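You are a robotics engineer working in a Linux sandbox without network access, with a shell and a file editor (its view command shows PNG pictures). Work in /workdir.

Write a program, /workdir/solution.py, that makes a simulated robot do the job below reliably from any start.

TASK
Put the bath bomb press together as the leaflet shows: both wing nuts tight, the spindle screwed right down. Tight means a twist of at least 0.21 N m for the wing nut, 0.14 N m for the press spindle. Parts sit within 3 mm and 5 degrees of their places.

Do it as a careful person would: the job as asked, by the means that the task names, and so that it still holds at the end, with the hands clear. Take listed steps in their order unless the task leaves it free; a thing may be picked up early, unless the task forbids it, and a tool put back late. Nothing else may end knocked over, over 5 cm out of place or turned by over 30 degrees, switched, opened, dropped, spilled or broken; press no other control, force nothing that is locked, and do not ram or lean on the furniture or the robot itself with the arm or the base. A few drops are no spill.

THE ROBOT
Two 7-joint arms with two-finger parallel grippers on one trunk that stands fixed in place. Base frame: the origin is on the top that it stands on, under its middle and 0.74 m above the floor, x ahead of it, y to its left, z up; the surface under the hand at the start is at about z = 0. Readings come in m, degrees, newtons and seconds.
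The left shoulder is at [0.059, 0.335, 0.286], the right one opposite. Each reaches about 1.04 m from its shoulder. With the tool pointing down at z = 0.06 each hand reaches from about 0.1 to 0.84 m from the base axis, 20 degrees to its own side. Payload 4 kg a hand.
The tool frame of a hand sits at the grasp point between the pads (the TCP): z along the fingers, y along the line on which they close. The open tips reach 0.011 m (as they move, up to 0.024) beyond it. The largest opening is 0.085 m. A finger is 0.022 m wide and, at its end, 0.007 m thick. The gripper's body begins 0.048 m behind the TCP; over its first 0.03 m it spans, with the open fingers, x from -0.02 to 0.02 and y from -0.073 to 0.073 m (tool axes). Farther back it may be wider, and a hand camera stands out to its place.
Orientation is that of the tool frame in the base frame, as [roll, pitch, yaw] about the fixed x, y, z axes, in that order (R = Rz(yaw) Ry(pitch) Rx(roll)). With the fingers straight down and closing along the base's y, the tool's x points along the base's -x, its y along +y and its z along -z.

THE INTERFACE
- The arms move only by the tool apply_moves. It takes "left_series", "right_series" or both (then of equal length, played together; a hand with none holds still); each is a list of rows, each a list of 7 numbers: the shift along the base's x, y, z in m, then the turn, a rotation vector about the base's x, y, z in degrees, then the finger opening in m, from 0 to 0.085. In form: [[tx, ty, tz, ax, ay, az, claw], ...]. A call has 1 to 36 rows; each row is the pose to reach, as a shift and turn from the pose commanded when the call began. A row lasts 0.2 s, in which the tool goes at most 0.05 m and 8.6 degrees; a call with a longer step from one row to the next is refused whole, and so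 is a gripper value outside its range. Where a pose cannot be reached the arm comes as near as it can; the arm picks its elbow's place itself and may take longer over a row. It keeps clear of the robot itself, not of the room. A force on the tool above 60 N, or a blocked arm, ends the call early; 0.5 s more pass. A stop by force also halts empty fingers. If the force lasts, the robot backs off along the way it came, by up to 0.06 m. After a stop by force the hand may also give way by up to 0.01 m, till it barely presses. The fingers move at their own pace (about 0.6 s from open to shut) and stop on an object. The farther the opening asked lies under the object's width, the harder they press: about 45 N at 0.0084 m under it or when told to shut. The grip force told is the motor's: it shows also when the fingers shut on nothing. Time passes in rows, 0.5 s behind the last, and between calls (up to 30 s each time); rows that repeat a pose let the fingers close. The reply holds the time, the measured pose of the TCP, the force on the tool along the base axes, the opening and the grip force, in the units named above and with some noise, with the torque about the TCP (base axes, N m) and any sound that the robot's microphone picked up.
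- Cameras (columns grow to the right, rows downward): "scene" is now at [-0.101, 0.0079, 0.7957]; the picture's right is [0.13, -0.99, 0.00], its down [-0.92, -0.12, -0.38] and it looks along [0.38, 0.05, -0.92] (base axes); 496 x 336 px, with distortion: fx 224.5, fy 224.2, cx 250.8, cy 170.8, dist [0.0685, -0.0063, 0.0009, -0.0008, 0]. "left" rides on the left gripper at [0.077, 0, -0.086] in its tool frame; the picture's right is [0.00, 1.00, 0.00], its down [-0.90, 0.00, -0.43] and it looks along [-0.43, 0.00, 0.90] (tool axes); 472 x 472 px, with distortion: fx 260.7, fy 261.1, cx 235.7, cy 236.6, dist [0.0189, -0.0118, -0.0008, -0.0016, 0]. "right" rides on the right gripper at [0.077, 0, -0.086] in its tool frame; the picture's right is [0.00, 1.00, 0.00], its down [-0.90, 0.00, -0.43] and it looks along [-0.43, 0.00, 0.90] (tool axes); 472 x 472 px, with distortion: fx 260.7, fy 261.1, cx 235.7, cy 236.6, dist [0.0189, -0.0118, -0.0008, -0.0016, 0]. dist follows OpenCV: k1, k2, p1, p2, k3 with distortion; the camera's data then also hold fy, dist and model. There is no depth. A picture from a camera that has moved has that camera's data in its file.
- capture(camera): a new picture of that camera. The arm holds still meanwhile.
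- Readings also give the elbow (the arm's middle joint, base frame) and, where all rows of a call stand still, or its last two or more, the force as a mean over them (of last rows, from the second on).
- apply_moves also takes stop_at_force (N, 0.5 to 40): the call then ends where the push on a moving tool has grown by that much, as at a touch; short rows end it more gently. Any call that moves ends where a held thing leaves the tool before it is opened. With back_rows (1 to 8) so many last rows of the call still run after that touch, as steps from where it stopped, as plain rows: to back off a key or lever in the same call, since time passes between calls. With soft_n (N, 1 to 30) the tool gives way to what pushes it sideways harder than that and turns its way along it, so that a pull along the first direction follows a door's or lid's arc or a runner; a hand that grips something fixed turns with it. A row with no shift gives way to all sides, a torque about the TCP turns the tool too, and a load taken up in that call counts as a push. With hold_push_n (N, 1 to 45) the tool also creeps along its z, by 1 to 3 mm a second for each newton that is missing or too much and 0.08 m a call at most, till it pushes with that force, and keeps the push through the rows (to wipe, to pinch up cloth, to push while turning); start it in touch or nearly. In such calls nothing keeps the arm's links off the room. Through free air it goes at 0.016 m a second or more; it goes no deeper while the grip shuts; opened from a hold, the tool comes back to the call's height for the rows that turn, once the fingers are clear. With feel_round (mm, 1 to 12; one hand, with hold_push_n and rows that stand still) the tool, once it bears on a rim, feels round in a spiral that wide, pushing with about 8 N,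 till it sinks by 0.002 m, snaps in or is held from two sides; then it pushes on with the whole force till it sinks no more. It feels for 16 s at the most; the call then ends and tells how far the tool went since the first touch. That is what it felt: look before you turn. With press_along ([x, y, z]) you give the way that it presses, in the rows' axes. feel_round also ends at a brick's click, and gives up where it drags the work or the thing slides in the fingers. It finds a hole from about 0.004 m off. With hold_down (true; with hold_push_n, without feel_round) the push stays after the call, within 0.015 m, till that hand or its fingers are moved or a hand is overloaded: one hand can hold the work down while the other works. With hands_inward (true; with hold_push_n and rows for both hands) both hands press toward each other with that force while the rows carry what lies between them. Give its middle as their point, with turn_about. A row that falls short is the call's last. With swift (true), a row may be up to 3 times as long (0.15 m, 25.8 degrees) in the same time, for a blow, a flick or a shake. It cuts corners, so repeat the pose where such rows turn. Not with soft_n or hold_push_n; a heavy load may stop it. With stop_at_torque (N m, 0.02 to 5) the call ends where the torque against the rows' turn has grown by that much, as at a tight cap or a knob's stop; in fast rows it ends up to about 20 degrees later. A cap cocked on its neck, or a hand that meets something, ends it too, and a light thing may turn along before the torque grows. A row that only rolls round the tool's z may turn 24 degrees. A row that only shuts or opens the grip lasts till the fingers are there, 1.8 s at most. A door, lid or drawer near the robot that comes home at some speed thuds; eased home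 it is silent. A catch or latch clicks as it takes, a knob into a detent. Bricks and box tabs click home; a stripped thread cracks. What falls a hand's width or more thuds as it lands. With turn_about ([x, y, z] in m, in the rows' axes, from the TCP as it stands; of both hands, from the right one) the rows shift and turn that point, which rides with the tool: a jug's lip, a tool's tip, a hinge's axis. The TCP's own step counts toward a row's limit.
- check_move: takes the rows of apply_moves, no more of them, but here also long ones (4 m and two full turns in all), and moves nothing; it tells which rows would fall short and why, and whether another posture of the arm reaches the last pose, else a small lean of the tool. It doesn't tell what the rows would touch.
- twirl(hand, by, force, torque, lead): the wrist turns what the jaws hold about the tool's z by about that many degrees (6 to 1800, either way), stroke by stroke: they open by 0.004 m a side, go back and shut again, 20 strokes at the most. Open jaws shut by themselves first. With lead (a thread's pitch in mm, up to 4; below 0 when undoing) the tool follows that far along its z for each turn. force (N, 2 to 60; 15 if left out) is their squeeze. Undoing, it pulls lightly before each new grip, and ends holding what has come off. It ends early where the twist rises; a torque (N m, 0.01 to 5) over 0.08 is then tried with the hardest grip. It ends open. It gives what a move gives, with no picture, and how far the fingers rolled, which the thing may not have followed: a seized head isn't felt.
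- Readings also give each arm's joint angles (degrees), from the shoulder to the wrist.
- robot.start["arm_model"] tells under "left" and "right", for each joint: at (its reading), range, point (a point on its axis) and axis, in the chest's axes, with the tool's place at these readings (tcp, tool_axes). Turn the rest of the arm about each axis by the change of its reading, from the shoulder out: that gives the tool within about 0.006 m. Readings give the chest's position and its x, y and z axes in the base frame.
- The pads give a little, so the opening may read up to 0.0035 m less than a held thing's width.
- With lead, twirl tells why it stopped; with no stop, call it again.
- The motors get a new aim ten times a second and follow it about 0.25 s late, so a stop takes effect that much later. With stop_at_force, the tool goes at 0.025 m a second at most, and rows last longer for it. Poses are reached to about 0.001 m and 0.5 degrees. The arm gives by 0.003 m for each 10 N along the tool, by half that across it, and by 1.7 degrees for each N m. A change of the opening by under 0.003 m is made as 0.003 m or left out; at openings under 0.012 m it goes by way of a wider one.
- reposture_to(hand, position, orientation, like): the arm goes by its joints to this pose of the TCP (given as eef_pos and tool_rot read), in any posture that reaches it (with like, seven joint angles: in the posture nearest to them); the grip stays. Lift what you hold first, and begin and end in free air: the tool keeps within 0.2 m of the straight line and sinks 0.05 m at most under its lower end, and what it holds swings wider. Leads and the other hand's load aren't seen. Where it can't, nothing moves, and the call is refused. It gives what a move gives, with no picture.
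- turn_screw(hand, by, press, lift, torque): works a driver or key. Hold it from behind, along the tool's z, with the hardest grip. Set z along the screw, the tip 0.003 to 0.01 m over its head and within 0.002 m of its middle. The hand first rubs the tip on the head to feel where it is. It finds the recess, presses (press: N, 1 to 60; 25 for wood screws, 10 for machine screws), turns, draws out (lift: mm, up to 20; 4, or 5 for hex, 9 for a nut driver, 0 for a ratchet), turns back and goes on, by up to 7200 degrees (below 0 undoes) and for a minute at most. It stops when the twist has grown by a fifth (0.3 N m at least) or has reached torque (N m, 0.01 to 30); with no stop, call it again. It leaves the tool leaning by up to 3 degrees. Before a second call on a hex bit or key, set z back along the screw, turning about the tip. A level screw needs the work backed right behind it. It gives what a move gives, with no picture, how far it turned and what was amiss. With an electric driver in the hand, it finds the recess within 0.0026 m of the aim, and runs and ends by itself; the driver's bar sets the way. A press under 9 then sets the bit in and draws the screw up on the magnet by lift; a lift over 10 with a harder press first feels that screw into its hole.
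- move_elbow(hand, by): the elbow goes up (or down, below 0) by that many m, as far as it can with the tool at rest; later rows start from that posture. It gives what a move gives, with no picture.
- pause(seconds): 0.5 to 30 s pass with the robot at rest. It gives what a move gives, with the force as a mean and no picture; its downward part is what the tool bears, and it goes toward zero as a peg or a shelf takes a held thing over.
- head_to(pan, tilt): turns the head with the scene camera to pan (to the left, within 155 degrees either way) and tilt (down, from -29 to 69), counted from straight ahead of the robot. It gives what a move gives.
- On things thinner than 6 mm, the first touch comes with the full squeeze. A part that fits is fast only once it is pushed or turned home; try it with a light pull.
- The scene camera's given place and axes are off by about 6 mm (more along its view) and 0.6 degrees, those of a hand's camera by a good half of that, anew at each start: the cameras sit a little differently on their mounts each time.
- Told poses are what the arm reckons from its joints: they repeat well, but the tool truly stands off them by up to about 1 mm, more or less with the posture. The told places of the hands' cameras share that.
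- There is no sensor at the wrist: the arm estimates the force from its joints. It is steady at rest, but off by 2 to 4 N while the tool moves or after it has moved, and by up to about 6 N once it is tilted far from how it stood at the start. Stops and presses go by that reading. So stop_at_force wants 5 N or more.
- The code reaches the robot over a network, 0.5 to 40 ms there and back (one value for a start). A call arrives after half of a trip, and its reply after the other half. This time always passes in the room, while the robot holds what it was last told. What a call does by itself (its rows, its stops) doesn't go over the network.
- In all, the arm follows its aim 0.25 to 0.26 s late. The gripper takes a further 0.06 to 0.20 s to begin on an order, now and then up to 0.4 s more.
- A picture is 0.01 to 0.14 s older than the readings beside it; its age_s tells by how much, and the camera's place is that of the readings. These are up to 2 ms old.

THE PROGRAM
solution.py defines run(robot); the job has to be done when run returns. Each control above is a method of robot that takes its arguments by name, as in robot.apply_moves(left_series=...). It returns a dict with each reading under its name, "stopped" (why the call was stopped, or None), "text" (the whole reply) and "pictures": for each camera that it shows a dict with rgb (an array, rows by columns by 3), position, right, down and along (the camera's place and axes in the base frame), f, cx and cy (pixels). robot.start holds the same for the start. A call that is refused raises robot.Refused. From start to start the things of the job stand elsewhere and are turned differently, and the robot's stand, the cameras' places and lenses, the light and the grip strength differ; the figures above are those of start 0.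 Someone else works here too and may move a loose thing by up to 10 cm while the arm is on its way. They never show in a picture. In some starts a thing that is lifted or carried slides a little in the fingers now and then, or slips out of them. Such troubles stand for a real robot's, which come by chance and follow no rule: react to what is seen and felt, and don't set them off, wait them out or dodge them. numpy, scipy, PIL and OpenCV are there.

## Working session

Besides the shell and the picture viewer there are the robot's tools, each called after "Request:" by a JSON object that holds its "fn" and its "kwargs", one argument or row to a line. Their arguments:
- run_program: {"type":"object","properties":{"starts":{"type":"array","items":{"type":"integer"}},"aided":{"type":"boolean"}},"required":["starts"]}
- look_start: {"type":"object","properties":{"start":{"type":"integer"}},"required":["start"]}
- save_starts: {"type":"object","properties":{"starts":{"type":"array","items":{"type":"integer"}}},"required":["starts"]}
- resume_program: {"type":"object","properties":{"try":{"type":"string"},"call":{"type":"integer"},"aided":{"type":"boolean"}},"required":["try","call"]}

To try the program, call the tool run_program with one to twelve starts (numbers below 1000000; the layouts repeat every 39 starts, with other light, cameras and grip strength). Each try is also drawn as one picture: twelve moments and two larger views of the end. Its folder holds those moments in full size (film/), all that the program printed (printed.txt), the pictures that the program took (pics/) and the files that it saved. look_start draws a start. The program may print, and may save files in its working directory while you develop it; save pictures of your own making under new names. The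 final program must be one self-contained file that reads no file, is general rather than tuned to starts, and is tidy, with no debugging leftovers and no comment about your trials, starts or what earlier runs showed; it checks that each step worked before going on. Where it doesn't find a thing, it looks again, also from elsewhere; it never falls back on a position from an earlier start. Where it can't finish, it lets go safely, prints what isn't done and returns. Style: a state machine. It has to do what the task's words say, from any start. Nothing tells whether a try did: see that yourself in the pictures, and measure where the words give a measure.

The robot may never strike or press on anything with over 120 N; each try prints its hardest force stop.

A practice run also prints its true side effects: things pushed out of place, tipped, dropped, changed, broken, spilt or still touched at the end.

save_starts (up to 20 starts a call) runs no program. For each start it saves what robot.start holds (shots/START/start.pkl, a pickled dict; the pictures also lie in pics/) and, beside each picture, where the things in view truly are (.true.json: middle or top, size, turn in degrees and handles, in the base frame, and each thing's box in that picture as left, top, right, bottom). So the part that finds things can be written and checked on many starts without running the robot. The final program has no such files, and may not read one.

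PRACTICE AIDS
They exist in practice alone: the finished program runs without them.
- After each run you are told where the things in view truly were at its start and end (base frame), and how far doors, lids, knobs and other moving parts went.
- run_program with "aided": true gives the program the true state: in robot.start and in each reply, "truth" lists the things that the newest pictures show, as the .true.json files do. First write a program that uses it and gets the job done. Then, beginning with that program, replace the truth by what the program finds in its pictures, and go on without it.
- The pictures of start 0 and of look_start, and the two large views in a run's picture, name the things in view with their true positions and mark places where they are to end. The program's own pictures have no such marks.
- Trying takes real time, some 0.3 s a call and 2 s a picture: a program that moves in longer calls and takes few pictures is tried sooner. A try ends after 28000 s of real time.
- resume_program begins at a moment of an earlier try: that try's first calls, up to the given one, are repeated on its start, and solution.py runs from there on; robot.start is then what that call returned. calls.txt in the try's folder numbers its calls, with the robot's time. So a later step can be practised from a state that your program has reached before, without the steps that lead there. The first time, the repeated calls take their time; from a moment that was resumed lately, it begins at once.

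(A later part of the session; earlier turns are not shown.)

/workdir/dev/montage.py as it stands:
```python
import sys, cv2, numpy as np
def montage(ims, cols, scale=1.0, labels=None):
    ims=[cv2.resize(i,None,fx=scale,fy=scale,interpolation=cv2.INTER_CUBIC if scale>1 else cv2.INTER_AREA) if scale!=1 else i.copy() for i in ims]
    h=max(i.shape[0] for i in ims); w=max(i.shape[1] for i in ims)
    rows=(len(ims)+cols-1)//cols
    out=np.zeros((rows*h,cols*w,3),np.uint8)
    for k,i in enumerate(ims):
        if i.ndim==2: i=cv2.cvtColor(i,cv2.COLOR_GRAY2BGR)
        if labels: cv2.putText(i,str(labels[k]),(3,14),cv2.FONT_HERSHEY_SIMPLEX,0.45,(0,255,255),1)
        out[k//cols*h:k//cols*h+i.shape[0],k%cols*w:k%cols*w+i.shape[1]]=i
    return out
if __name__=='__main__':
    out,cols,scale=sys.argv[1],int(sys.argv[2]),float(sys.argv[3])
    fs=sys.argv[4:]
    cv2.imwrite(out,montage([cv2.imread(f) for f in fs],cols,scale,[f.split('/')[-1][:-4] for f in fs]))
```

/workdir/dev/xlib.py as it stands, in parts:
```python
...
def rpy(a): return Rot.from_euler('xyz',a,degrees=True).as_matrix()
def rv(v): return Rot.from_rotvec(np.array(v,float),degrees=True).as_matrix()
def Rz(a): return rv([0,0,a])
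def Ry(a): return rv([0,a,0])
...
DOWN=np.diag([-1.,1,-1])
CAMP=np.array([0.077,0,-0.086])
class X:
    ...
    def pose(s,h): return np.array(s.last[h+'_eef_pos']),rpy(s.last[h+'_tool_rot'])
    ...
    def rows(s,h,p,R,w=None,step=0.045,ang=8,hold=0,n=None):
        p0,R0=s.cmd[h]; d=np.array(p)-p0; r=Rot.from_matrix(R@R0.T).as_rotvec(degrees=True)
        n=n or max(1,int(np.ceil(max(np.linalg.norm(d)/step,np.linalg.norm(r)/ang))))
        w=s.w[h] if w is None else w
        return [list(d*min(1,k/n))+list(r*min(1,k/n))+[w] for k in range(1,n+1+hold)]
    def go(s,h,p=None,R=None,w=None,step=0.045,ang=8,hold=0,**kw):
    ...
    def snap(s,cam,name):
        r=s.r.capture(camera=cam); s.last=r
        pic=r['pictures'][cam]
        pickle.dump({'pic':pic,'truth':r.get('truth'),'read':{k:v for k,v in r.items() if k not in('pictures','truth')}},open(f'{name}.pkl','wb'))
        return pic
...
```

View /tmp/m.png

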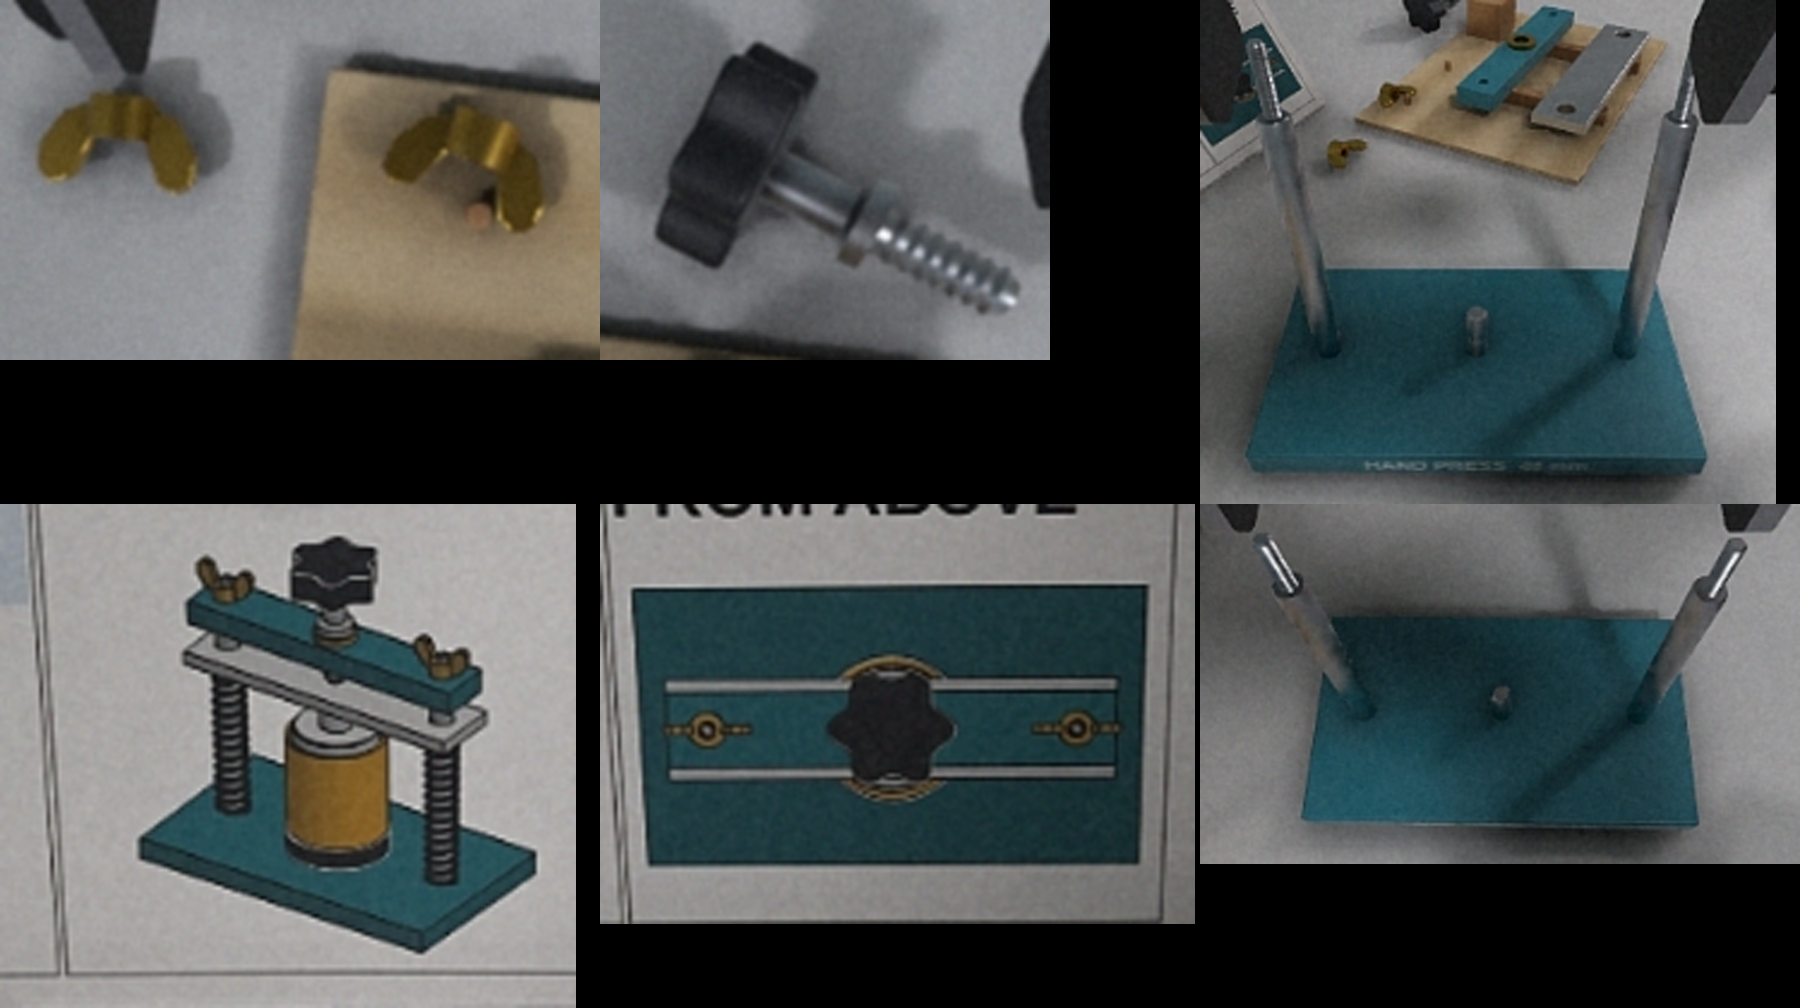

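```bash
cd /workdir; python3 -c "
import pickle,cv2,sys,glob,numpy as np
sys.path.insert(0,'dev')
from montage import montage
from xlib import *
np.set_printoptions(precision=4,suppress=True,linewidth=200)
ims=[]
for i in range(39):
    s=pickle.load(open(f'shots/{i}/start.pkl','rb'))
    for h in ('left','right'):
        p=s['pictures'][h]; R=rpy(s[h+'_tool_rot']); t=np.array(s[h+'_eef_pos'])
        if i<8: print(i,h,R.T@(p['position']-t),R.T@p['along'],R.T@p['right'],p['f'],p['fy'],p['cx'],p['cy'],p['dist'],p['rgb'].shape,s[h+'_gripper_width'], s[h+'_joint angles'])
        if i<10: ims.append(p['rgb'][:,:,::-1].copy())
    if i<8: print('   ',s['pictures']['scene']['position'],s['pictures']['scene']['f'],s['pictures']['scene']['rgb'].shape,s['chest position'],s['arm_model']['left']['point'][0],s['head pan, tilt'])
cv2.imwrite('/tmp/m.png',montage(ims,5,0.75))
"
```

```text
0 left [ 0.0769 -0.0008 -0.0866] [-0.43    0.0016  0.9029] [ 0.001   1.     -0.0013] 260.7 261.1 235.7 236.6 [ 0.0189 -0.0118 -0.0008 -0.0016  0.    ] (472, 472, 3) 0.0853 [-7.8, 31.9, -43.1, 82.8, 22.0, 74.0, 142.9]
0 right [ 0.077  -0.0007 -0.088 ] [-0.4304  0.0021  0.9027] [ 0.0014  1.     -0.0016] 260.7 261.1 235.7 236.6 [ 0.0189 -0.0118 -0.0008 -0.0016  0.    ] (472, 472, 3) 0.0853 [-0.1, 19.1, -38.1, 80.3, 11.7, 84.6, 142.4]
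    [-0.101   0.0079  0.7957] 224.5 (336, 496, 3) [0.0002, 0.0, 0.2858] [0.06, 0.33, -0.1283] [7.7, 67.6]
1 left [ 0.0767  0.0003 -0.0865] [-0.4302  0.003   0.9027] [ 0.0009  1.     -0.0029] 260.7 261.1 235.7 236.6 [ 0.0189 -0.0118 -0.0008 -0.0016  0.    ] (472, 472, 3) 0.0851 [13.7, 23.3, -26.2, 82.2, 10.3, 76.8, 139.4]
1 right [ 0.0766  0.0006 -0.0875] [-0.4294  0.0022  0.9032] [ 0.0013  1.     -0.0018] 260.7 261.1 235.7 236.6 [ 0.0189 -0.0118 -0.0008 -0.0016  0.    ] (472, 472, 3) 0.0851 [33.7, 29.1, 58.3, 92.1, -25.6, 73.2, -151.2]
    [-0.1001  0.0071  0.7962] 216.9 (336, 496, 3) [0.0001, 0.0001, 0.2858] [0.06, 0.33, -0.1283] [6.8, 67.1]
2 left [ 0.0769  0.0007 -0.0864] [-0.4304 -0.0013  0.9027] [-0.0009  1.      0.001 ] 260.7 261.1 235.7 236.6 [ 0.0189 -0.0118 -0.0008 -0.0016  0.    ] (472, 472, 3) 0.0852 [30.2, 38.4, 68.3, 80.7, -35.5, 84.2, -143.0]
2 right [ 0.0769  0.0005 -0.0875] [-0.4303 -0.0022  0.9027] [-0.0008  1.      0.0021] 260.7 261.1 235.7 236.6 [ 0.0189 -0.0118 -0.0008 -0.0016  0.    ] (472, 472, 3) 0.0852 [34.7, 16.9, -9.7, 90.1, 3.1, 73.1, 135.2]
    [-0.0941  0.0134  0.802 ] 185.5 (336, 496, 3) [-0.0001, 0.0, 0.2858] [0.06, 0.33, -0.1283] [11.5, 61.9]
3 left [ 0.076  -0.0004 -0.0868] [-0.4305 -0.0001  0.9026] [0.0018 1.     0.0009] 260.7 261.1 235.7 236.6 [ 0.0189 -0.0118 -0.0008 -0.0016  0.    ] (472, 472, 3) 0.0853 [-44.3, 32.9, -78.2, 93.8, 32.6, 80.3, 142.1]
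3 right [ 0.0762 -0.0007 -0.0878] [-0.4313  0.0008  0.9022] [ 0.002  1.    -0.   ] 260.7 261.1 235.7 236.6 [ 0.0189 -0.0118 -0.0008 -0.0016  0.    ] (472, 472, 3) 0.0853 [-4.6, 19.5, -43.0, 84.1, 13.3, 81.5, 141.5]
    [-0.1008  0.0122  0.7963] 223.8 (336, 496, 3) [-0.0001, -0.0, 0.2857] [0.06, 0.33, -0.1283] [11.6, 67.0]
4 left [ 0.077  -0.0008 -0.0862] [-0.4311  0.0014  0.9023] [ 0.0012  1.     -0.001 ] 260.7 261.1 235.7 236.6 [ 0.0189 -0.0118 -0.0008 -0.0016  0.    ] (472, 472, 3) 0.0853 [26.4, 39.2, -15.7, 47.2, 9.9, 94.5, 142.1]
4 right [ 0.0773 -0.0005 -0.0875] [-0.4308  0.0013  0.9024] [ 0.0003  1.     -0.0012] 260.7 261.1 235.7 236.6 [ 0.0189 -0.0118 -0.0008 -0.0016  0.    ] (472, 472, 3) 0.0853 [12.2, 32.9, 49.9, 81.4, -25.2, 77.3, -141.3]
    [-0.0944 -0.0003  0.8005] 259.8 (336, 496, 3) [-0.0001, 0.0001, 0.2857] [0.06, 0.33, -0.1283] [-0.3, 63.2]
5 left [ 0.0768  0.0006 -0.0867] [-0.4292  0.0001  0.9033] [0.0004 1.     0.0001] 260.7 261.1 235.7 236.6 [ 0.0189 -0.0118 -0.0008 -0.0016  0.    ] (472, 472, 3) 0.0851 [26.2, 24.7, 48.1, 81.1, -18.4, 82.1, -158.3]
5 right [ 0.0774  0.0009 -0.0877] [-0.4288  0.0005  0.9034] [ 0.0011  1.     -0.0001] 260.7 261.1 235.7 236.6 [ 0.0189 -0.0118 -0.0008 -0.0016  0.    ] (472, 472, 3) 0.0851 [44.3, 17.7, 0.0, 76.0, 0.0, 86.4, 135.8]
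    [-0.0998  0.0175  0.7981] 189.7 (336, 496, 3) [-0.0001, -0.0, 0.2857] [0.06, 0.33, -0.1283] [16.2, 65.4]
6 left [ 0.0772  0.0008 -0.0869] [-0.4316  0.0018  0.9021] [ 0.0003  1.     -0.0018] 260.7 261.1 235.7 236.6 [ 0.0189 -0.0118 -0.0008 -0.0016  0.    ] (472, 472, 3) 0.0852 [-35.3, 27.2, -83.5, 88.8, 27.0, 88.0, 131.5]
6 right [ 0.0771  0.0006 -0.0881] [-0.4306  0.0029  0.9025] [ 0.0016  1.     -0.0024] 260.7 261.1 235.7 236.6 [ 0.0189 -0.0118 -0.0008 -0.0016  0.    ] (472, 472, 3) 0.0852 [-29.3, 28.7, -64.9, 81.8, 25.9, 85.5, 145.3]
    [-0.1045  0.0218  0.7956] 229.6 (336, 496, 3) [0.0, -0.0001, 0.2857] [0.06, 0.33, -0.1283] [21.4, 67.6]
7 left [ 0.077  -0.0003 -0.0866] [-0.429  -0.0009  0.9033] [0.0009 1.     0.0015] 260.7 261.1 235.7 236.6 [ 0.0189 -0.0118 -0.0008 -0.0016  0.    ] (472, 472, 3) 0.0853 [32.0, 41.9, -8.4, 49.1, 5.6, 89.3, 141.7]
7 right [ 0.0772 -0.0005 -0.0876] [-0.4288  0.0001  0.9034] [0.0007 1.     0.0003] 260.7 261.1 235.7 236.6 [ 0.0189 -0.0118 -0.0008 -0.0016  0.    ] (472, 472, 3) 0.0853 [15.5, 29.0, 58.1, 78.5, -24.4, 85.5, -139.0]
    [-0.0941  0.0007  0.8008] 208.3 (336, 496, 3) [0.0, 0.0, 0.2857] [0.06, 0.33, -0.1283] [0.6, 63.0]
```

View /tmp/m.png

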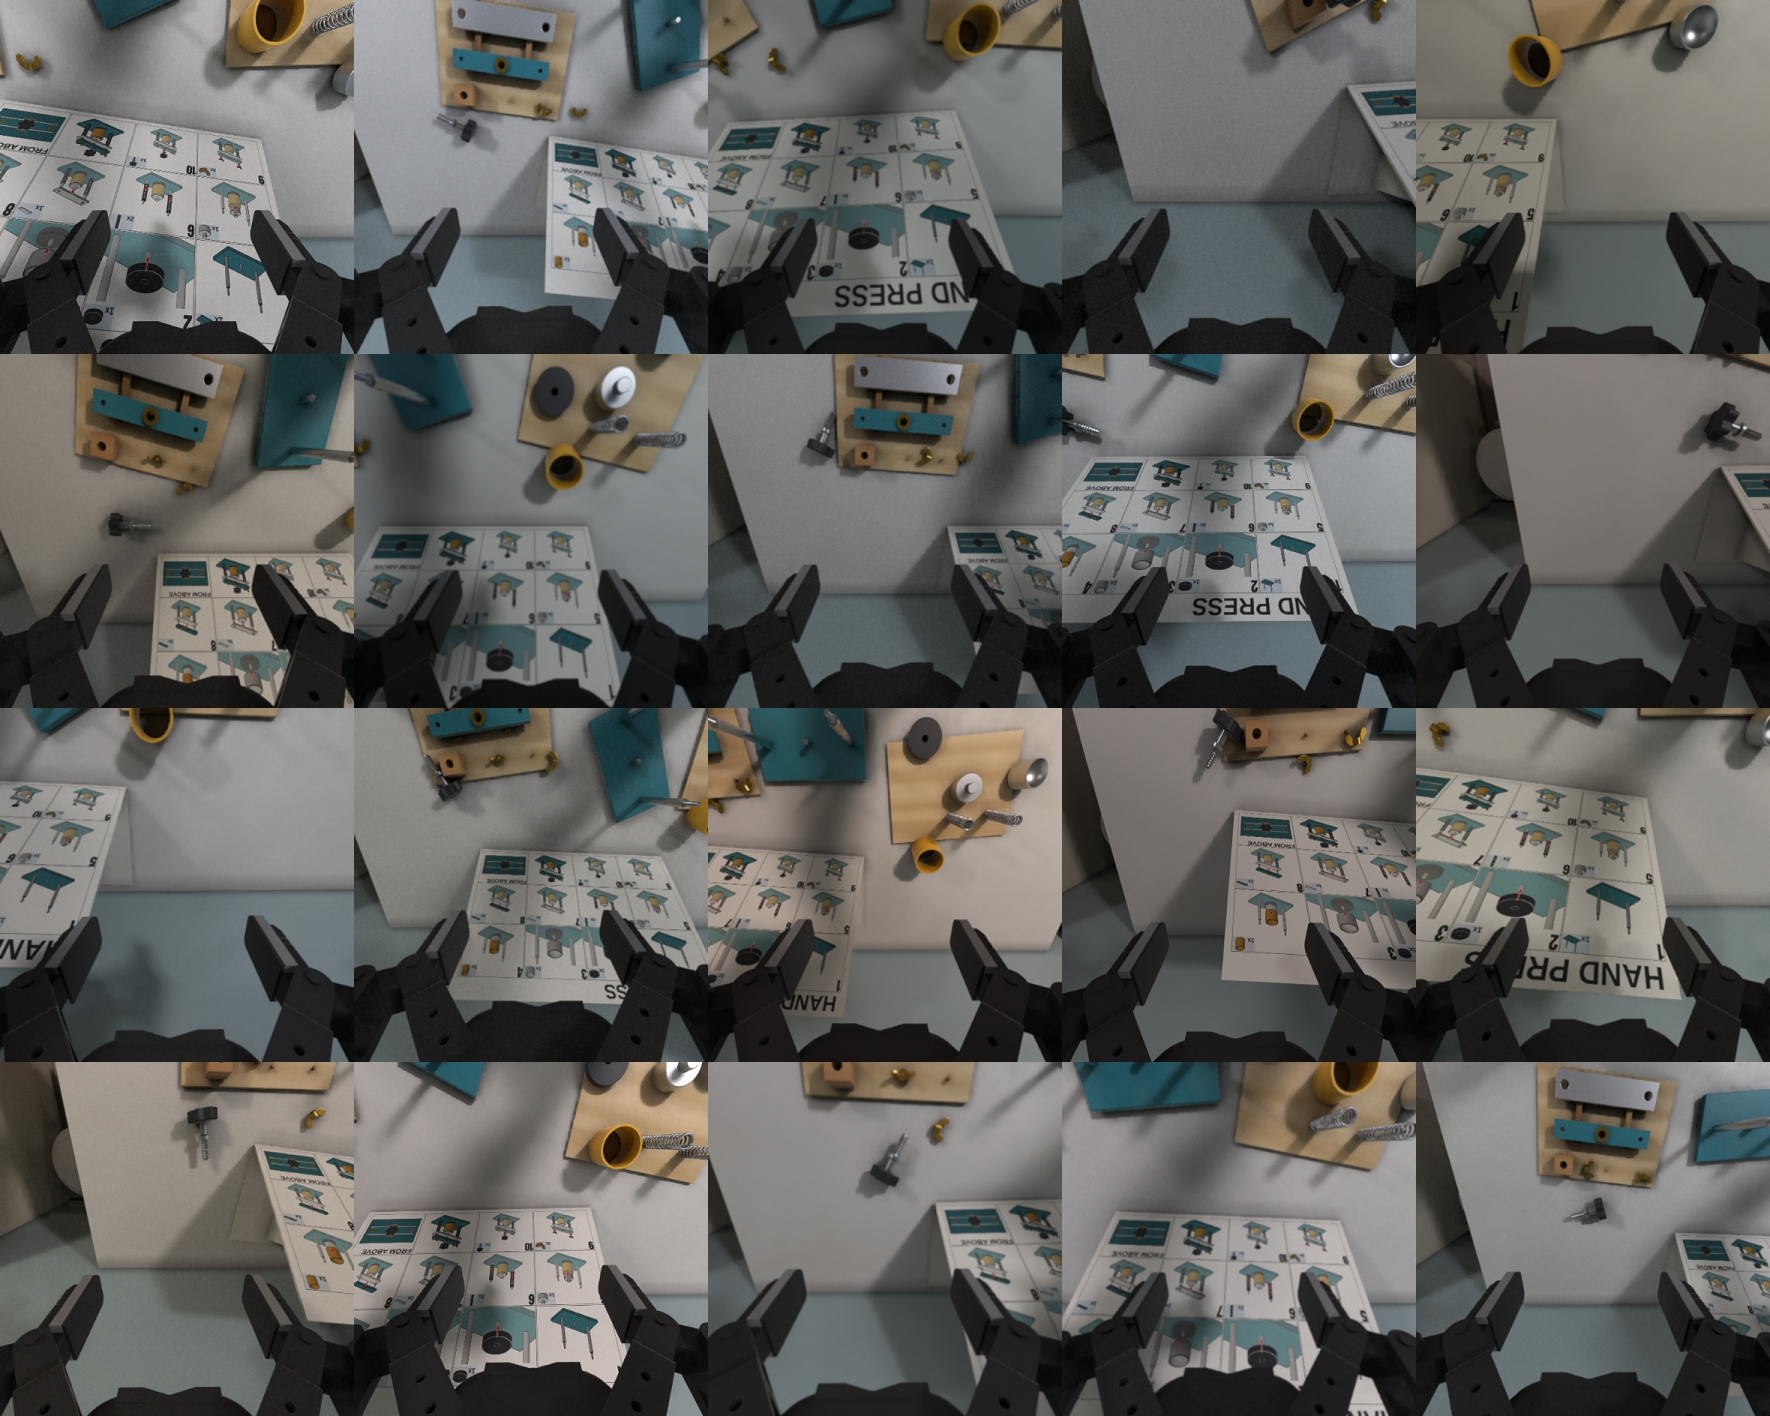

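```bash
cd /workdir; cat > /tmp/t.py <<'EOF'
import pickle,cv2,sys,glob,numpy as np
sys.path.insert(0,'dev')
from xlib import *
np.set_printoptions(precision=2,suppress=True,linewidth=200)
s=pickle.load(open('shots/0/start.pkl','rb'))
def fk(m,q):
    R=np.eye(3);t=np.zeros(3)
    for p,a,d in zip(m['point'],m['axis'],np.array(q)-m['at']):
        a=np.array(a)/np.linalg.norm(a);r=rv(a*d); t=t+R@(p-r@p); R=R@r
    return R@m['tcp']+t+[0,0,0.2858],R@np.array(m['tool_axes']).T
for f in sorted(glob.glob('runs/005_start0/*.pkl'))[:22]:
    d=pickle.load(open(f,'rb'));p=d['pic'];r=d['read'];h='right' if '/b' in f else 'left'
    R=rpy(r[h+'_tool_rot']); t=np.array(r[h+'_eef_pos'])
    C=np.array([p['right'],p['down'],p['along']]).T
    tt,RR=fk(s['arm_model'][h],r[h+'_joint angles'])
    print(f[-10:],R.T@(p['position']-t)*1000,Rot.from_matrix(R.T@C).as_rotvec(degrees=True),'fk',(tt-t)*1000,Rot.from_matrix(RR@R.T).as_rotvec(degrees=True),r[h+'_joint angles'],r[h+'_gripper_width'])
# zero-config model
for i in range(4):
  s=pickle.load(open(f'shots/{i}/start.pkl','rb'))
  for h in('left','right'):
    m=s['arm_model'][h];R=np.eye(3);t=np.zeros(3);out=[]
    for p,a,d in zip(m['point'],m['axis'],-np.array(m['at'])):
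        out.append((np.round((R@p+t)*1000).astype(int).tolist(),np.round(R@a,2).tolist()))
        a=np.array(a)/np.linalg.norm(a);r=rv(a*d); t=t+R@(p-r@p); R=R@r
    if i<1: print(h,out)
    print(h,(R@m['tcp']+t)*1000,(R@np.array(m['tool_axes']).T).round(3).tolist())
EOF
python3 /tmp/t.py
```

```text
Traceback (most recent call last):
  File "/tmp/t.py", line 13, in <module>
    R=rpy(r[h+'_tool_rot']); t=np.array(r[h+'_eef_pos'])
          ~^^^^^^^^^^^^^^^
KeyError: 'left_tool_rot'
```

```bash
cd /workdir; python3 -c "
import pickle
d=pickle.load(open('runs/005_start0/a0.pkl','rb'));print(d['read'], d['truth'][:2] if d['truth'] else None, {k:v for k,v in d['pic'].items() if k!='rgb'})"
sed -i 's/^for f in sorted.*/for f in []:/' /tmp/t.py; python3 /tmp/t.py
```

```text
{'stopped': None, 'text': 'taken', 'taken': ''} [{'name': 'press base', 'centre': [0.265, 0.102, 0.085], 'size': [0.19, 0.11, 0.169], 'yaw': 19.0, 'tilt': 0, 'foot_top_z': [0.0, 0.169]}, {'name': 'riser ring', 'centre': [0.291, 0.339, 0.015], 'size': [0.058, 0.058, 0.014], 'yaw': 59.0, 'tilt': 0, 'foot_top_z': [0.008, 0.022]}] {'position': array([0.3306, 0.3688, 0.3303]), 'right': array([-0.0014,  1.    ,  0.0032]), 'down': array([ 1.    ,  0.0014, -0.0037]), 'along': array([-0.0037,  0.0032, -1.    ]), 'f': 260.7, 'cx': 235.7, 'cy': 236.6, 'fy': 261.1, 'dist': array([ 0.0189, -0.0118, -0.0008, -0.0016,  0.    ]), 'model': 'radial', 'age_s': 0.024}
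left [([60, 330, -128], [0.0, 0.0, -1.0]), ([60, 335, 0], [0.0, 1.0, 0.0]), ([60, 342, 210], [0.0, 0.0, 1.0]), ([60, 335, 421], [0.0, 1.0, -0.0]), ([60, 329, 629], [0.0, 0.0, 1.0]), ([60, 329, 735], [0.0, 1.0, -0.0]), ([60, 329, 903], [0.0, 0.0, 1.0])]
left [  60.12  328.65 1044.54] [[-1.0, -0.0, 0.0], [0.0, -1.0, 0.0], [0.0, 0.0, 1.0]]
right [([60, -330, -128], [0.0, 0.0, 1.0]), ([60, -335, 0], [-0.0, 1.0, 0.0]), ([60, -342, 210], [0.0, 0.0, -1.0]), ([60, -335, 421], [-0.0, 1.0, -0.0]), ([60, -329, 629], [0.0, 0.0, -1.0]), ([60, -329, 735], [-0.0, 1.0, 0.0]), ([60, -329, 903], [0.0, -0.0, -1.0])]
right [  60.06 -328.64 1044.64] [[-1.0, 0.0, -0.0], [-0.0, -1.0, 0.0], [-0.0, 0.0, 1.0]]
left [  60.01  328.72 1044.67] [[-1.0, 0.0, 0.0], [-0.0, -1.0, -0.0], [0.0, -0.0, 1.0]]
right [  59.89 -328.54 1044.68] [[-1.0, 0.0, 0.0], [-0.0, -1.0, 0.0], [0.0, 0.0, 1.0]]
left [  60.01  328.68 1044.64] [[-1.0, -0.0, -0.0], [0.0, -1.0, -0.0], [-0.0, -0.0, 1.0]]
right [  59.92 -328.73 1044.64] [[-1.0, 0.0, 0.0], [-0.0, -1.0, -0.0], [0.0, -0.0, 1.0]]
left [  59.99  328.68 1044.67] [[-1.0, -0.0, 0.0], [0.0, -1.0, 0.0], [0.0, 0.0, 1.0]]
right [  60.09 -328.7  1044.65] [[-1.0, 0.0, 0.0], [-0.0, -1.0, -0.0], [0.0, -0.0, 1.0]]
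```

```bash
cd /workdir; python3 - <<'EOF'
import re
s=open('dev/xlib.py').read()
s=s.replace("""r=s.r.capture(camera=cam); s.last=r
""","""r=s.r.capture(camera=cam); s.truth=r.get('truth')
""").replace("for k,v in r.items() if k not in('pictures','truth')","for k,v in s.last.items() if k not in('pictures','truth')")
s+='''
    def repost(s,h,p,R,like=None):
        kw={} if like is None else {'like':list(map(float,like))}
        t=s.last['time_s']
        s.last=s.r.reposture_to(hand=h,position=list(map(float,p)),orientation=list(Rot.from_matrix(R).as_euler('xyz',degrees=True)),**kw)
        s.cmd[h]=(np.array(p,float),R)
        print('  repost',h,round(s.last['time_s']-t,1),'s',s.last[h+'_joint angles'],np.round((s.pose(h)[0]-p)*1000,1))
    def check(s,h,p,R):
        return s.r.check_move(**{h+'_series':s.rows(h,p,R)})
'''
open('dev/xlib.py','w').write(s)
EOF
cat > dev/e3.py <<'EOF'
def run(robot):
    x=X(robot)
    V=Ry(25.5)@DOWN
    r=x.check('left',[0.16,0.40,0.02],DOWN); print(r)
    r=x.check('left',[0.3,0.3,0.1],Rz(-90)@DOWN); print(r)
    r=x.check('left',[0.3,0.3,0.1],Rz(90)@DOWN); print(r)
    x.go('right',[0.42,-0.05,0.38],Rz(0)@DOWN)
    # left camera looks horizontally toward -y
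    H=Rz(-90)@Ry(-64.5)@DOWN
    P=np.array([0.42,-0.05,0.38])
    along=H@np.array([-0.43,0,0.903]); c=P+[-0.02,0,0.10]-along*0.33
    x.go('left',[0.42,0.35,0.45],DOWN)
    try: x.repost('left',c-H@CAMP,H)
    except Exception as e: print(e); x.go('left',c-H@CAMP,H)
    print(x.last['text'])
    x.snap('left','g0')
    x.go('right',None,Rz(45)@DOWN); x.snap('left','g1');print(x.last['right_joint angles'])
    x.go('right',None,Rz(90)@DOWN); x.snap('left','g2');print(x.last['right_joint angles'])
    for k,w in enumerate((0.058,0.033,0.0)):
        x.go('right',w=w,hold=4); x.snap('left',f'g{3+k}'); print(x.last['right_gripper_width'])
        x.snap('right',f'h{k}')
    x.go('right',None,Rz(0)@DOWN); x.snap('left','g6')
    x.go('right',None,Rz(-90)@DOWN); x.snap('left','g7');print(x.last['right_joint angles'])
    print(x.last['text'])
EOF
cat dev/xlib.py dev/e3.py > solution.py
```

```text
(no output)
```

Request:
{"fn": "run_program", "kwargs": {
  "starts": [0]
}}

```text
start 0: the program ran to its end; ended at 31 s after 24 calls; force stops 0; side effects: none; picture: runs/006_start0/film.png
truly, at the start (base frame, m): press base middle [0.265, 0.102, 0.085], turned 19.0 degrees; riser ring middle [0.291, 0.339, 0.015], turned 59.0 degrees; lower die middle [0.25, 0.457, 0.027], turned 96.0 degrees; mould sleeve middle [0.372, 0.287, 0.039], turned -89.0 degrees; upper die middle [0.432, 0.435, 0.028], turned 100.0 degrees; press platen middle [0.266, -0.181, 0.024], turned -97.0 degrees; cross bar middle [0.33, -0.188, 0.029], turned -97.0 degrees; return spring middle [0.37, 0.367, 0.059], turned -89.0 degrees; return spring middle [0.368, 0.442, 0.059], turned -89.0 degrees; press spindle middle [0.436, -0.291, 0.021], turned 153.0 degrees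; wing nut middle [0.412, -0.035, 0.007], turned -96.0 degrees; wing nut middle [0.408, -0.109, 0.015], turned -112.0 degrees; leaflet middle [0.588, 0.098, 0.133], turned -99.0 degrees; bar and nut board middle [0.325, -0.188, 0.021], turned -97.0 degrees; die and spring board middle [0.325, 0.366, 0.018], turned -89.0 degrees
truly, at the end (base frame, m): press base middle [0.265, 0.102, 0.085], turned 19.0 degrees; riser ring middle [0.291, 0.339, 0.015], turned 59.0 degrees; lower die middle [0.25, 0.457, 0.027], turned 96.0 degrees; mould sleeve middle [0.372, 0.287, 0.039], turned -89.0 degrees; upper die middle [0.432, 0.435, 0.028], turned 100.0 degrees; press platen middle [0.266, -0.181, 0.024], turned -97.0 degrees; cross bar middle [0.33, -0.188, 0.029], turned -97.0 degrees; return spring middle [0.37, 0.367, 0.059], turned -89.0 degrees; return spring middle [0.368, 0.442, 0.059], turned -89.0 degrees; press spindle middle [0.436, -0.291, 0.021], turned 153.0 degrees; wing nut middle [0.412, -0.035, 0.007], turned -96.0 degrees; wing nut middle [0.408, -0.109, 0.015], turned -112.0 degrees; leaflet middle [0.588, 0.098, 0.133], turned -99.0 degrees; bar and nut board middle [0.325, -0.188, 0.021], turned -97.0 degrees
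at its end (1 is at the shoulder); short by 0.015 m and 0.0 degrees; no clear posture reaches the last pose from here; it does with the tool turned by [-30.0, 0.0, 0.0] degrees about the base axes)', 'left hand would fall short': 'row 8, 9, 10, 11 (row 8: joint 4 at its end (1 is at the shoulder); short by 0.015 m and 0.0 degrees; no clear posture reaches the last pose from here; it does with the tool turned by [-30.0, 0.0, 0.0] degrees about the base axes)', 'pictures': {}}
{'stopped': None, 'text': 'every row is in reach', 'every row is in reach': '', 'pictures': {}}
{'stopped': None, 'text': 'every row is in reach', 'every row is in reach': '', 'pictures': {}}
  repost left 13.3 s [-49.4, 9.4, -35.4, 92.7, -56.8, 97.4, -74.8] [-0.5  0.4  0.5]
time_s: 16.3
left_eef_pos: [0.3995, 0.1697, 0.5132]
left_tool_rot: [-180.0, 64.6, 89.9]
left_force: [1.8, -2.7, 0.2]
left_ft_torque: [0.14, 0.01, 0.13]
left_gripper_width: 0.0853
left_grasp_force: 0.0
left_joint angles: [-49.4, 9.4, -35.4, 92.7, -56.8, 97.4, -74.8]
left_elbow: [0.097, 0.3838, 0.7021]
right_eef_pos: [0.4199, -0.0502, 0.3799]
right_tool_rot: [-179.9, 0.0, 179.9]
right_force: [-0.4, -1.6, 0.1]
right_ft_torque: [0.06, -0.03, -0.02]
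right_gripper_width: 0.0853
right_grasp_force: 0.0
right_joint angles: [14.4, 24.0, -39.0, 67.9, 14.8, 92.9, 129.8]
right_elbow: [0.224, -0.2953, 0.672]
chest position: [0.0002, 0.0, 0.2858]
chest axes: [[1.0, 0.0, 0.0], [0.0, 1.0, 0.0], [0.0, 0.0, 1.0]]
head pan, tilt: [7.7, 67.6]
[9.1, 26.4, -49.6, 67.8, 19.6, 94.0, 170.9]
  go right stopped None err [-0.9 -0.5 -1.5] 9.9 F [1.0, -0.2, 0.2]
[2.8, 54.1, -109.2, 68.4, 59.9, 117.3, 175.2]
0.0581
0.0332
0.0
[5.9, 29.0, -58.0, 67.7, 24.2, 95.5, 32.4]
time_s: 31.1
left_eef_pos: [0.3995, 0.1697, 0.5131]
left_tool_rot: [-180.0, 64.6, 89.9]
left_force: [1.8, -2.7, 0.2]
left_ft_torque: [0.12, -0.01, 0.13]
left_gripper_width: 0.0853
left_grasp_force: 0.0
left_joint angles: [-49.4, 9.4, -35.4, 92.7, -56.8, 97.4, -74.7]
left_elbow: [0.097, 0.3838, 0.7021]
right_eef_pos: [0.4188, -0.0497, 0.3791]
right_tool_rot: [-179.8, 0.0, 90.3]
right_force: [0.3, -0.6, 1.5]
right_ft_torque: [-0.05, 0.11, 0.05]
right_gripper_width: 0.0
right_grasp_force: 33.4
right_joint angles: [5.9, 29.0, -58.0, 67.7, 24.2, 95.5, 32.4]
right_elbow: [0.2589, -0.3181, 0.6571]
right joints allow a turn about the tool's z of: [230.0, -170.0]
chest position: [0.0002, 0.0, 0.2858]
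chest axes: [[1.0, 0.0, 0.0], [0.0, 1.0, 0.0], [0.0, 0.0, 1.0]]
head pan, tilt: [7.7, 67.6]
```

```bash
cd /workdir; d=runs/006_start0; cat > /tmp/t.py <<'EOF'
import pickle,cv2,sys,glob,numpy as np
sys.path.insert(0,'dev')
from xlib import *
from montage import montage
def proj(p,P):
    C=np.array([p['right'],p['down'],p['along']]); q=(np.atleast_2d(P)-p['position'])@C.T
    return np.c_[q[:,0]/q[:,2]*p['f']+p['cx'],q[:,1]/q[:,2]*p['fy']+p['cy']]
ims=[]
for n,ax in (('g0',0),('g2',1),('g3',1),('g4',1),('g5',1),('g6',0),('g7',1)):
    d=pickle.load(open(f'runs/006_start0/{n}.pkl','rb'));p=d['pic'];r=d['read']
    R=rpy(r['right_tool_rot']);t=np.array(r['right_eef_pos'])
    im=(255*(p['rgb'][:,:,::-1]/255.)**0.6).astype(np.uint8); S=2.6
    im=cv2.resize(im,None,fx=S,fy=S,interpolation=cv2.INTER_CUBIC)
    for a in np.arange(-0.1,0.121,0.02):
        for z in np.arange(-0.22,0.041,0.02):
            v=np.zeros(3);v[ax]=a;v[2]=z
            u=(proj(p,t+R@v)[0]+.5)*S-.5
            cv2.circle(im,tuple(np.round(u).astype(int)),3 if abs(a)<1e-6 or abs(z)<1e-6 else 1,(0,0,255),-1)
    ims.append(im[::-1,::-1][290:910,380:860].copy())
cv2.imwrite('/tmp/m.png',montage(ims,4))
EOF
python3 /tmp/t.py
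```

```text
(no output)
```

View /tmp/m.png

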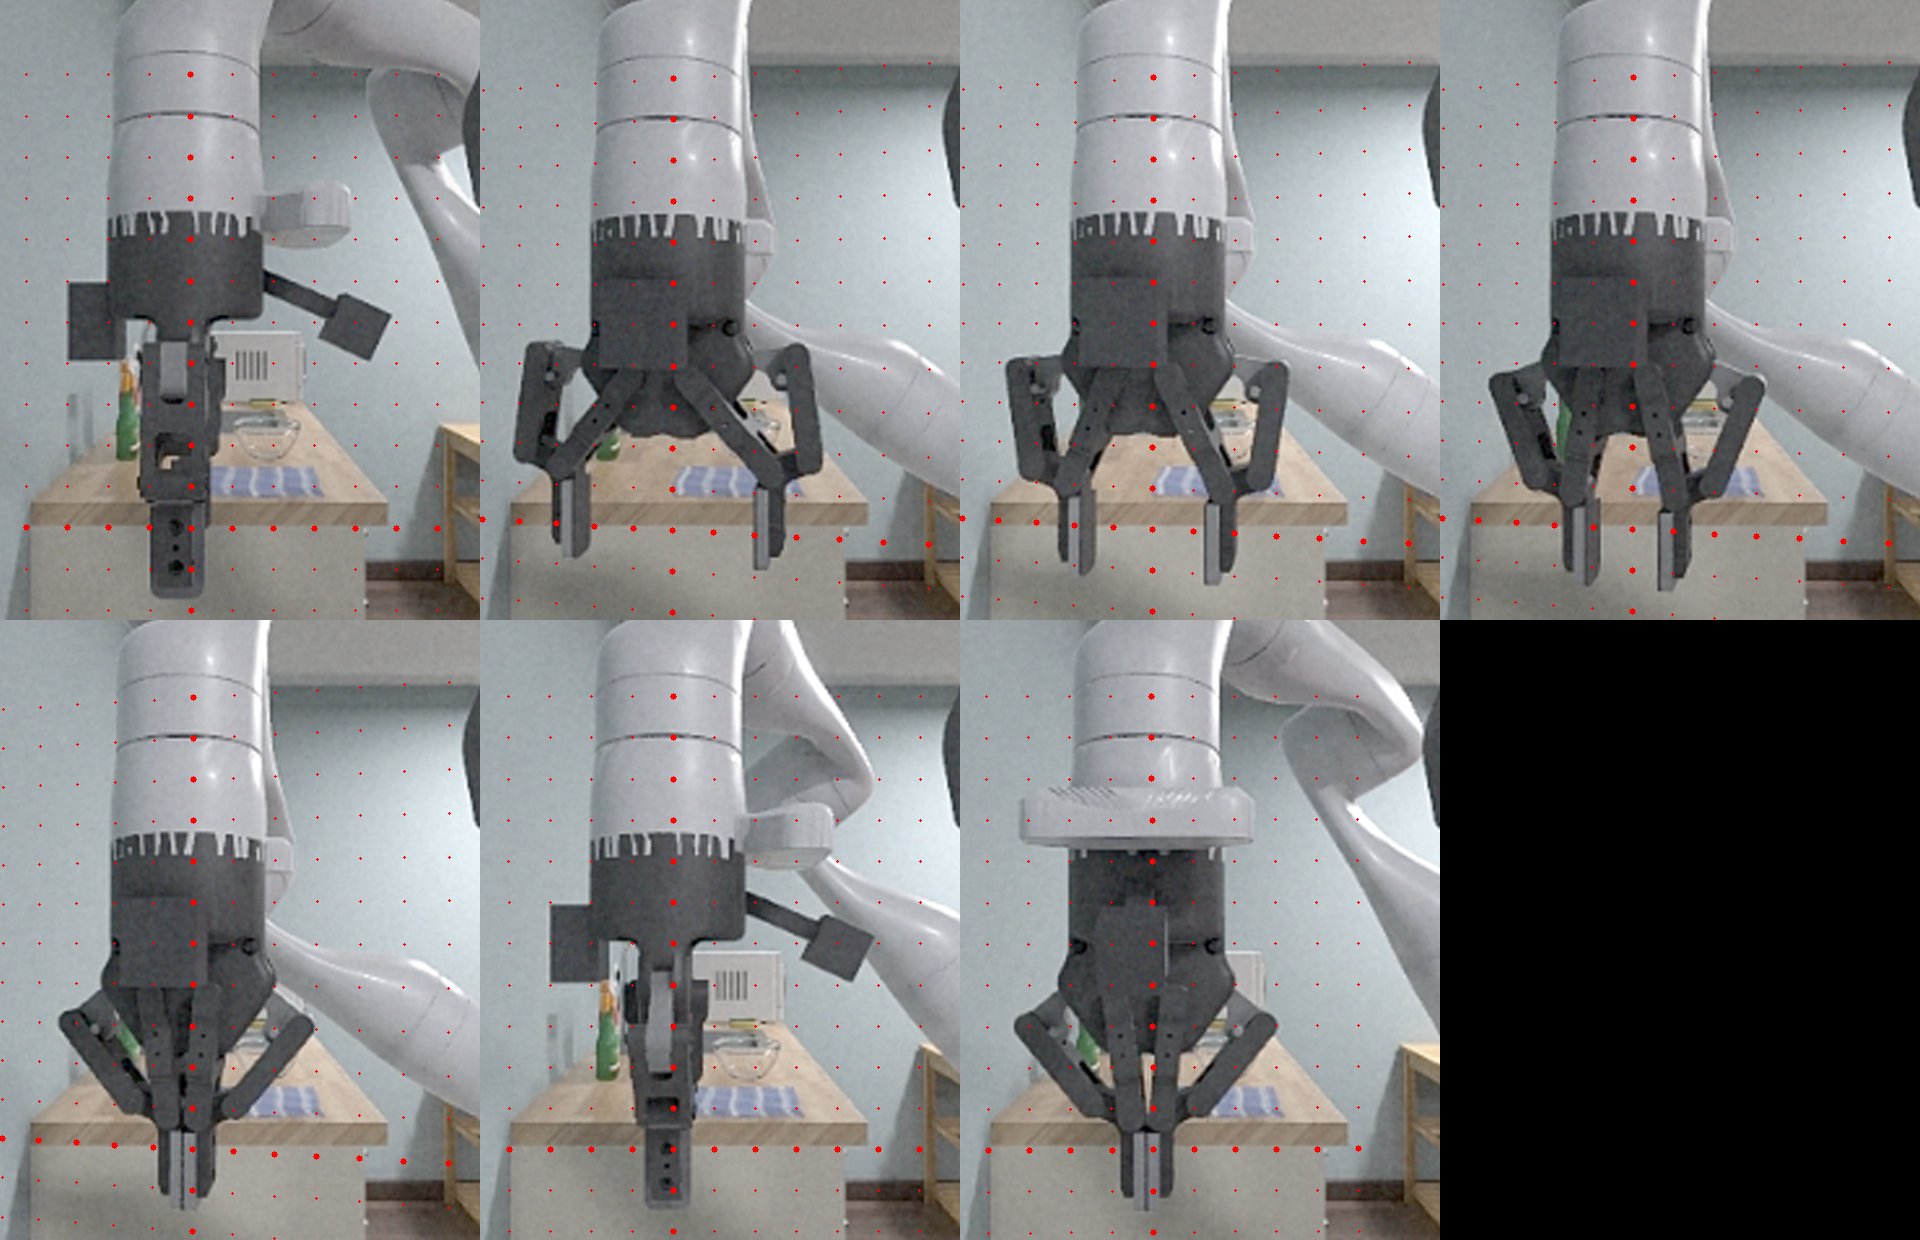

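```bash
cd /workdir; cat > /tmp/t.py <<'EOF'
import pickle,cv2,sys,glob,numpy as np
sys.path.insert(0,'dev')
from xlib import *
np.set_printoptions(precision=2,suppress=True,linewidth=200)
for f in sorted(glob.glob('runs/006_start0/*.pkl')):
    d=pickle.load(open(f,'rb'));p=d['pic'];r=d['read'];h='right' if '/h' in f else 'left'
    R=rpy(r[h+'_tool_rot']); t=np.array(r[h+'_eef_pos'])
    C=np.array([p['right'],p['down'],p['along']]).T
    print(f[-7:],R.T@(p['position']-t)*1000,Rot.from_matrix(R.T@C).as_rotvec(degrees=True))
s=pickle.load(open('shots/5/start.pkl','rb'))
p=s['pictures']['left']
im=(255*np.clip(p['rgb'][:,:,::-1]/150.,0,1)**0.6).astype(np.uint8)[260:472]
S=4
im=cv2.resize(im,None,fx=S,fy=S,interpolation=cv2.INTER_CUBIC)
for u in range(0,472,20):
    cv2.putText(im,str(u),(int((u+.5)*S)-10,12),0,0.4,(0,0,255),1)
    for v in range(280,472,20):
        cv2.circle(im,(int((u+.5)*S),int((v-260+.5)*S)),1,(0,0,255),-1)
for v in range(280,472,20): cv2.putText(im,str(v),(900,int((v-260+.5)*S)),0,0.4,(0,0,255),1)
cv2.imwrite('/tmp/m.png',im)
EOF
python3 /tmp/t.py
```

```text
/g0.pkl [ 76.05  -0.19 -85.55] [-19.94 -19.77  88.38]
/g1.pkl [ 76.11  -0.19 -85.46] [-20.01 -19.85  88.38]
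/g2.pkl [ 76.11  -0.04 -85.46] [-19.92 -19.92  88.37]
/g3.pkl [ 75.96  -0.19 -85.59] [-19.93 -19.78  88.39]
/g4.pkl [ 75.96  -0.19 -85.59] [-19.93 -19.78  88.39]
/g5.pkl [ 75.96  -0.19 -85.59] [-19.93 -19.78  88.39]
/g6.pkl [ 76.05  -0.09 -85.55] [-19.93 -19.79  88.39]
/g7.pkl [ 75.96  -0.09 -85.59] [-19.93 -19.78  88.38]
/h0.pkl [ 77.44   0.06 -88.01] [-20.13 -20.02  88.26]
/h1.pkl [ 77.45   0.16 -88.01] [-20.14 -20.02  88.26]
/h2.pkl [ 77.45   0.16 -88.01] [-20.13 -20.02  88.26]
```

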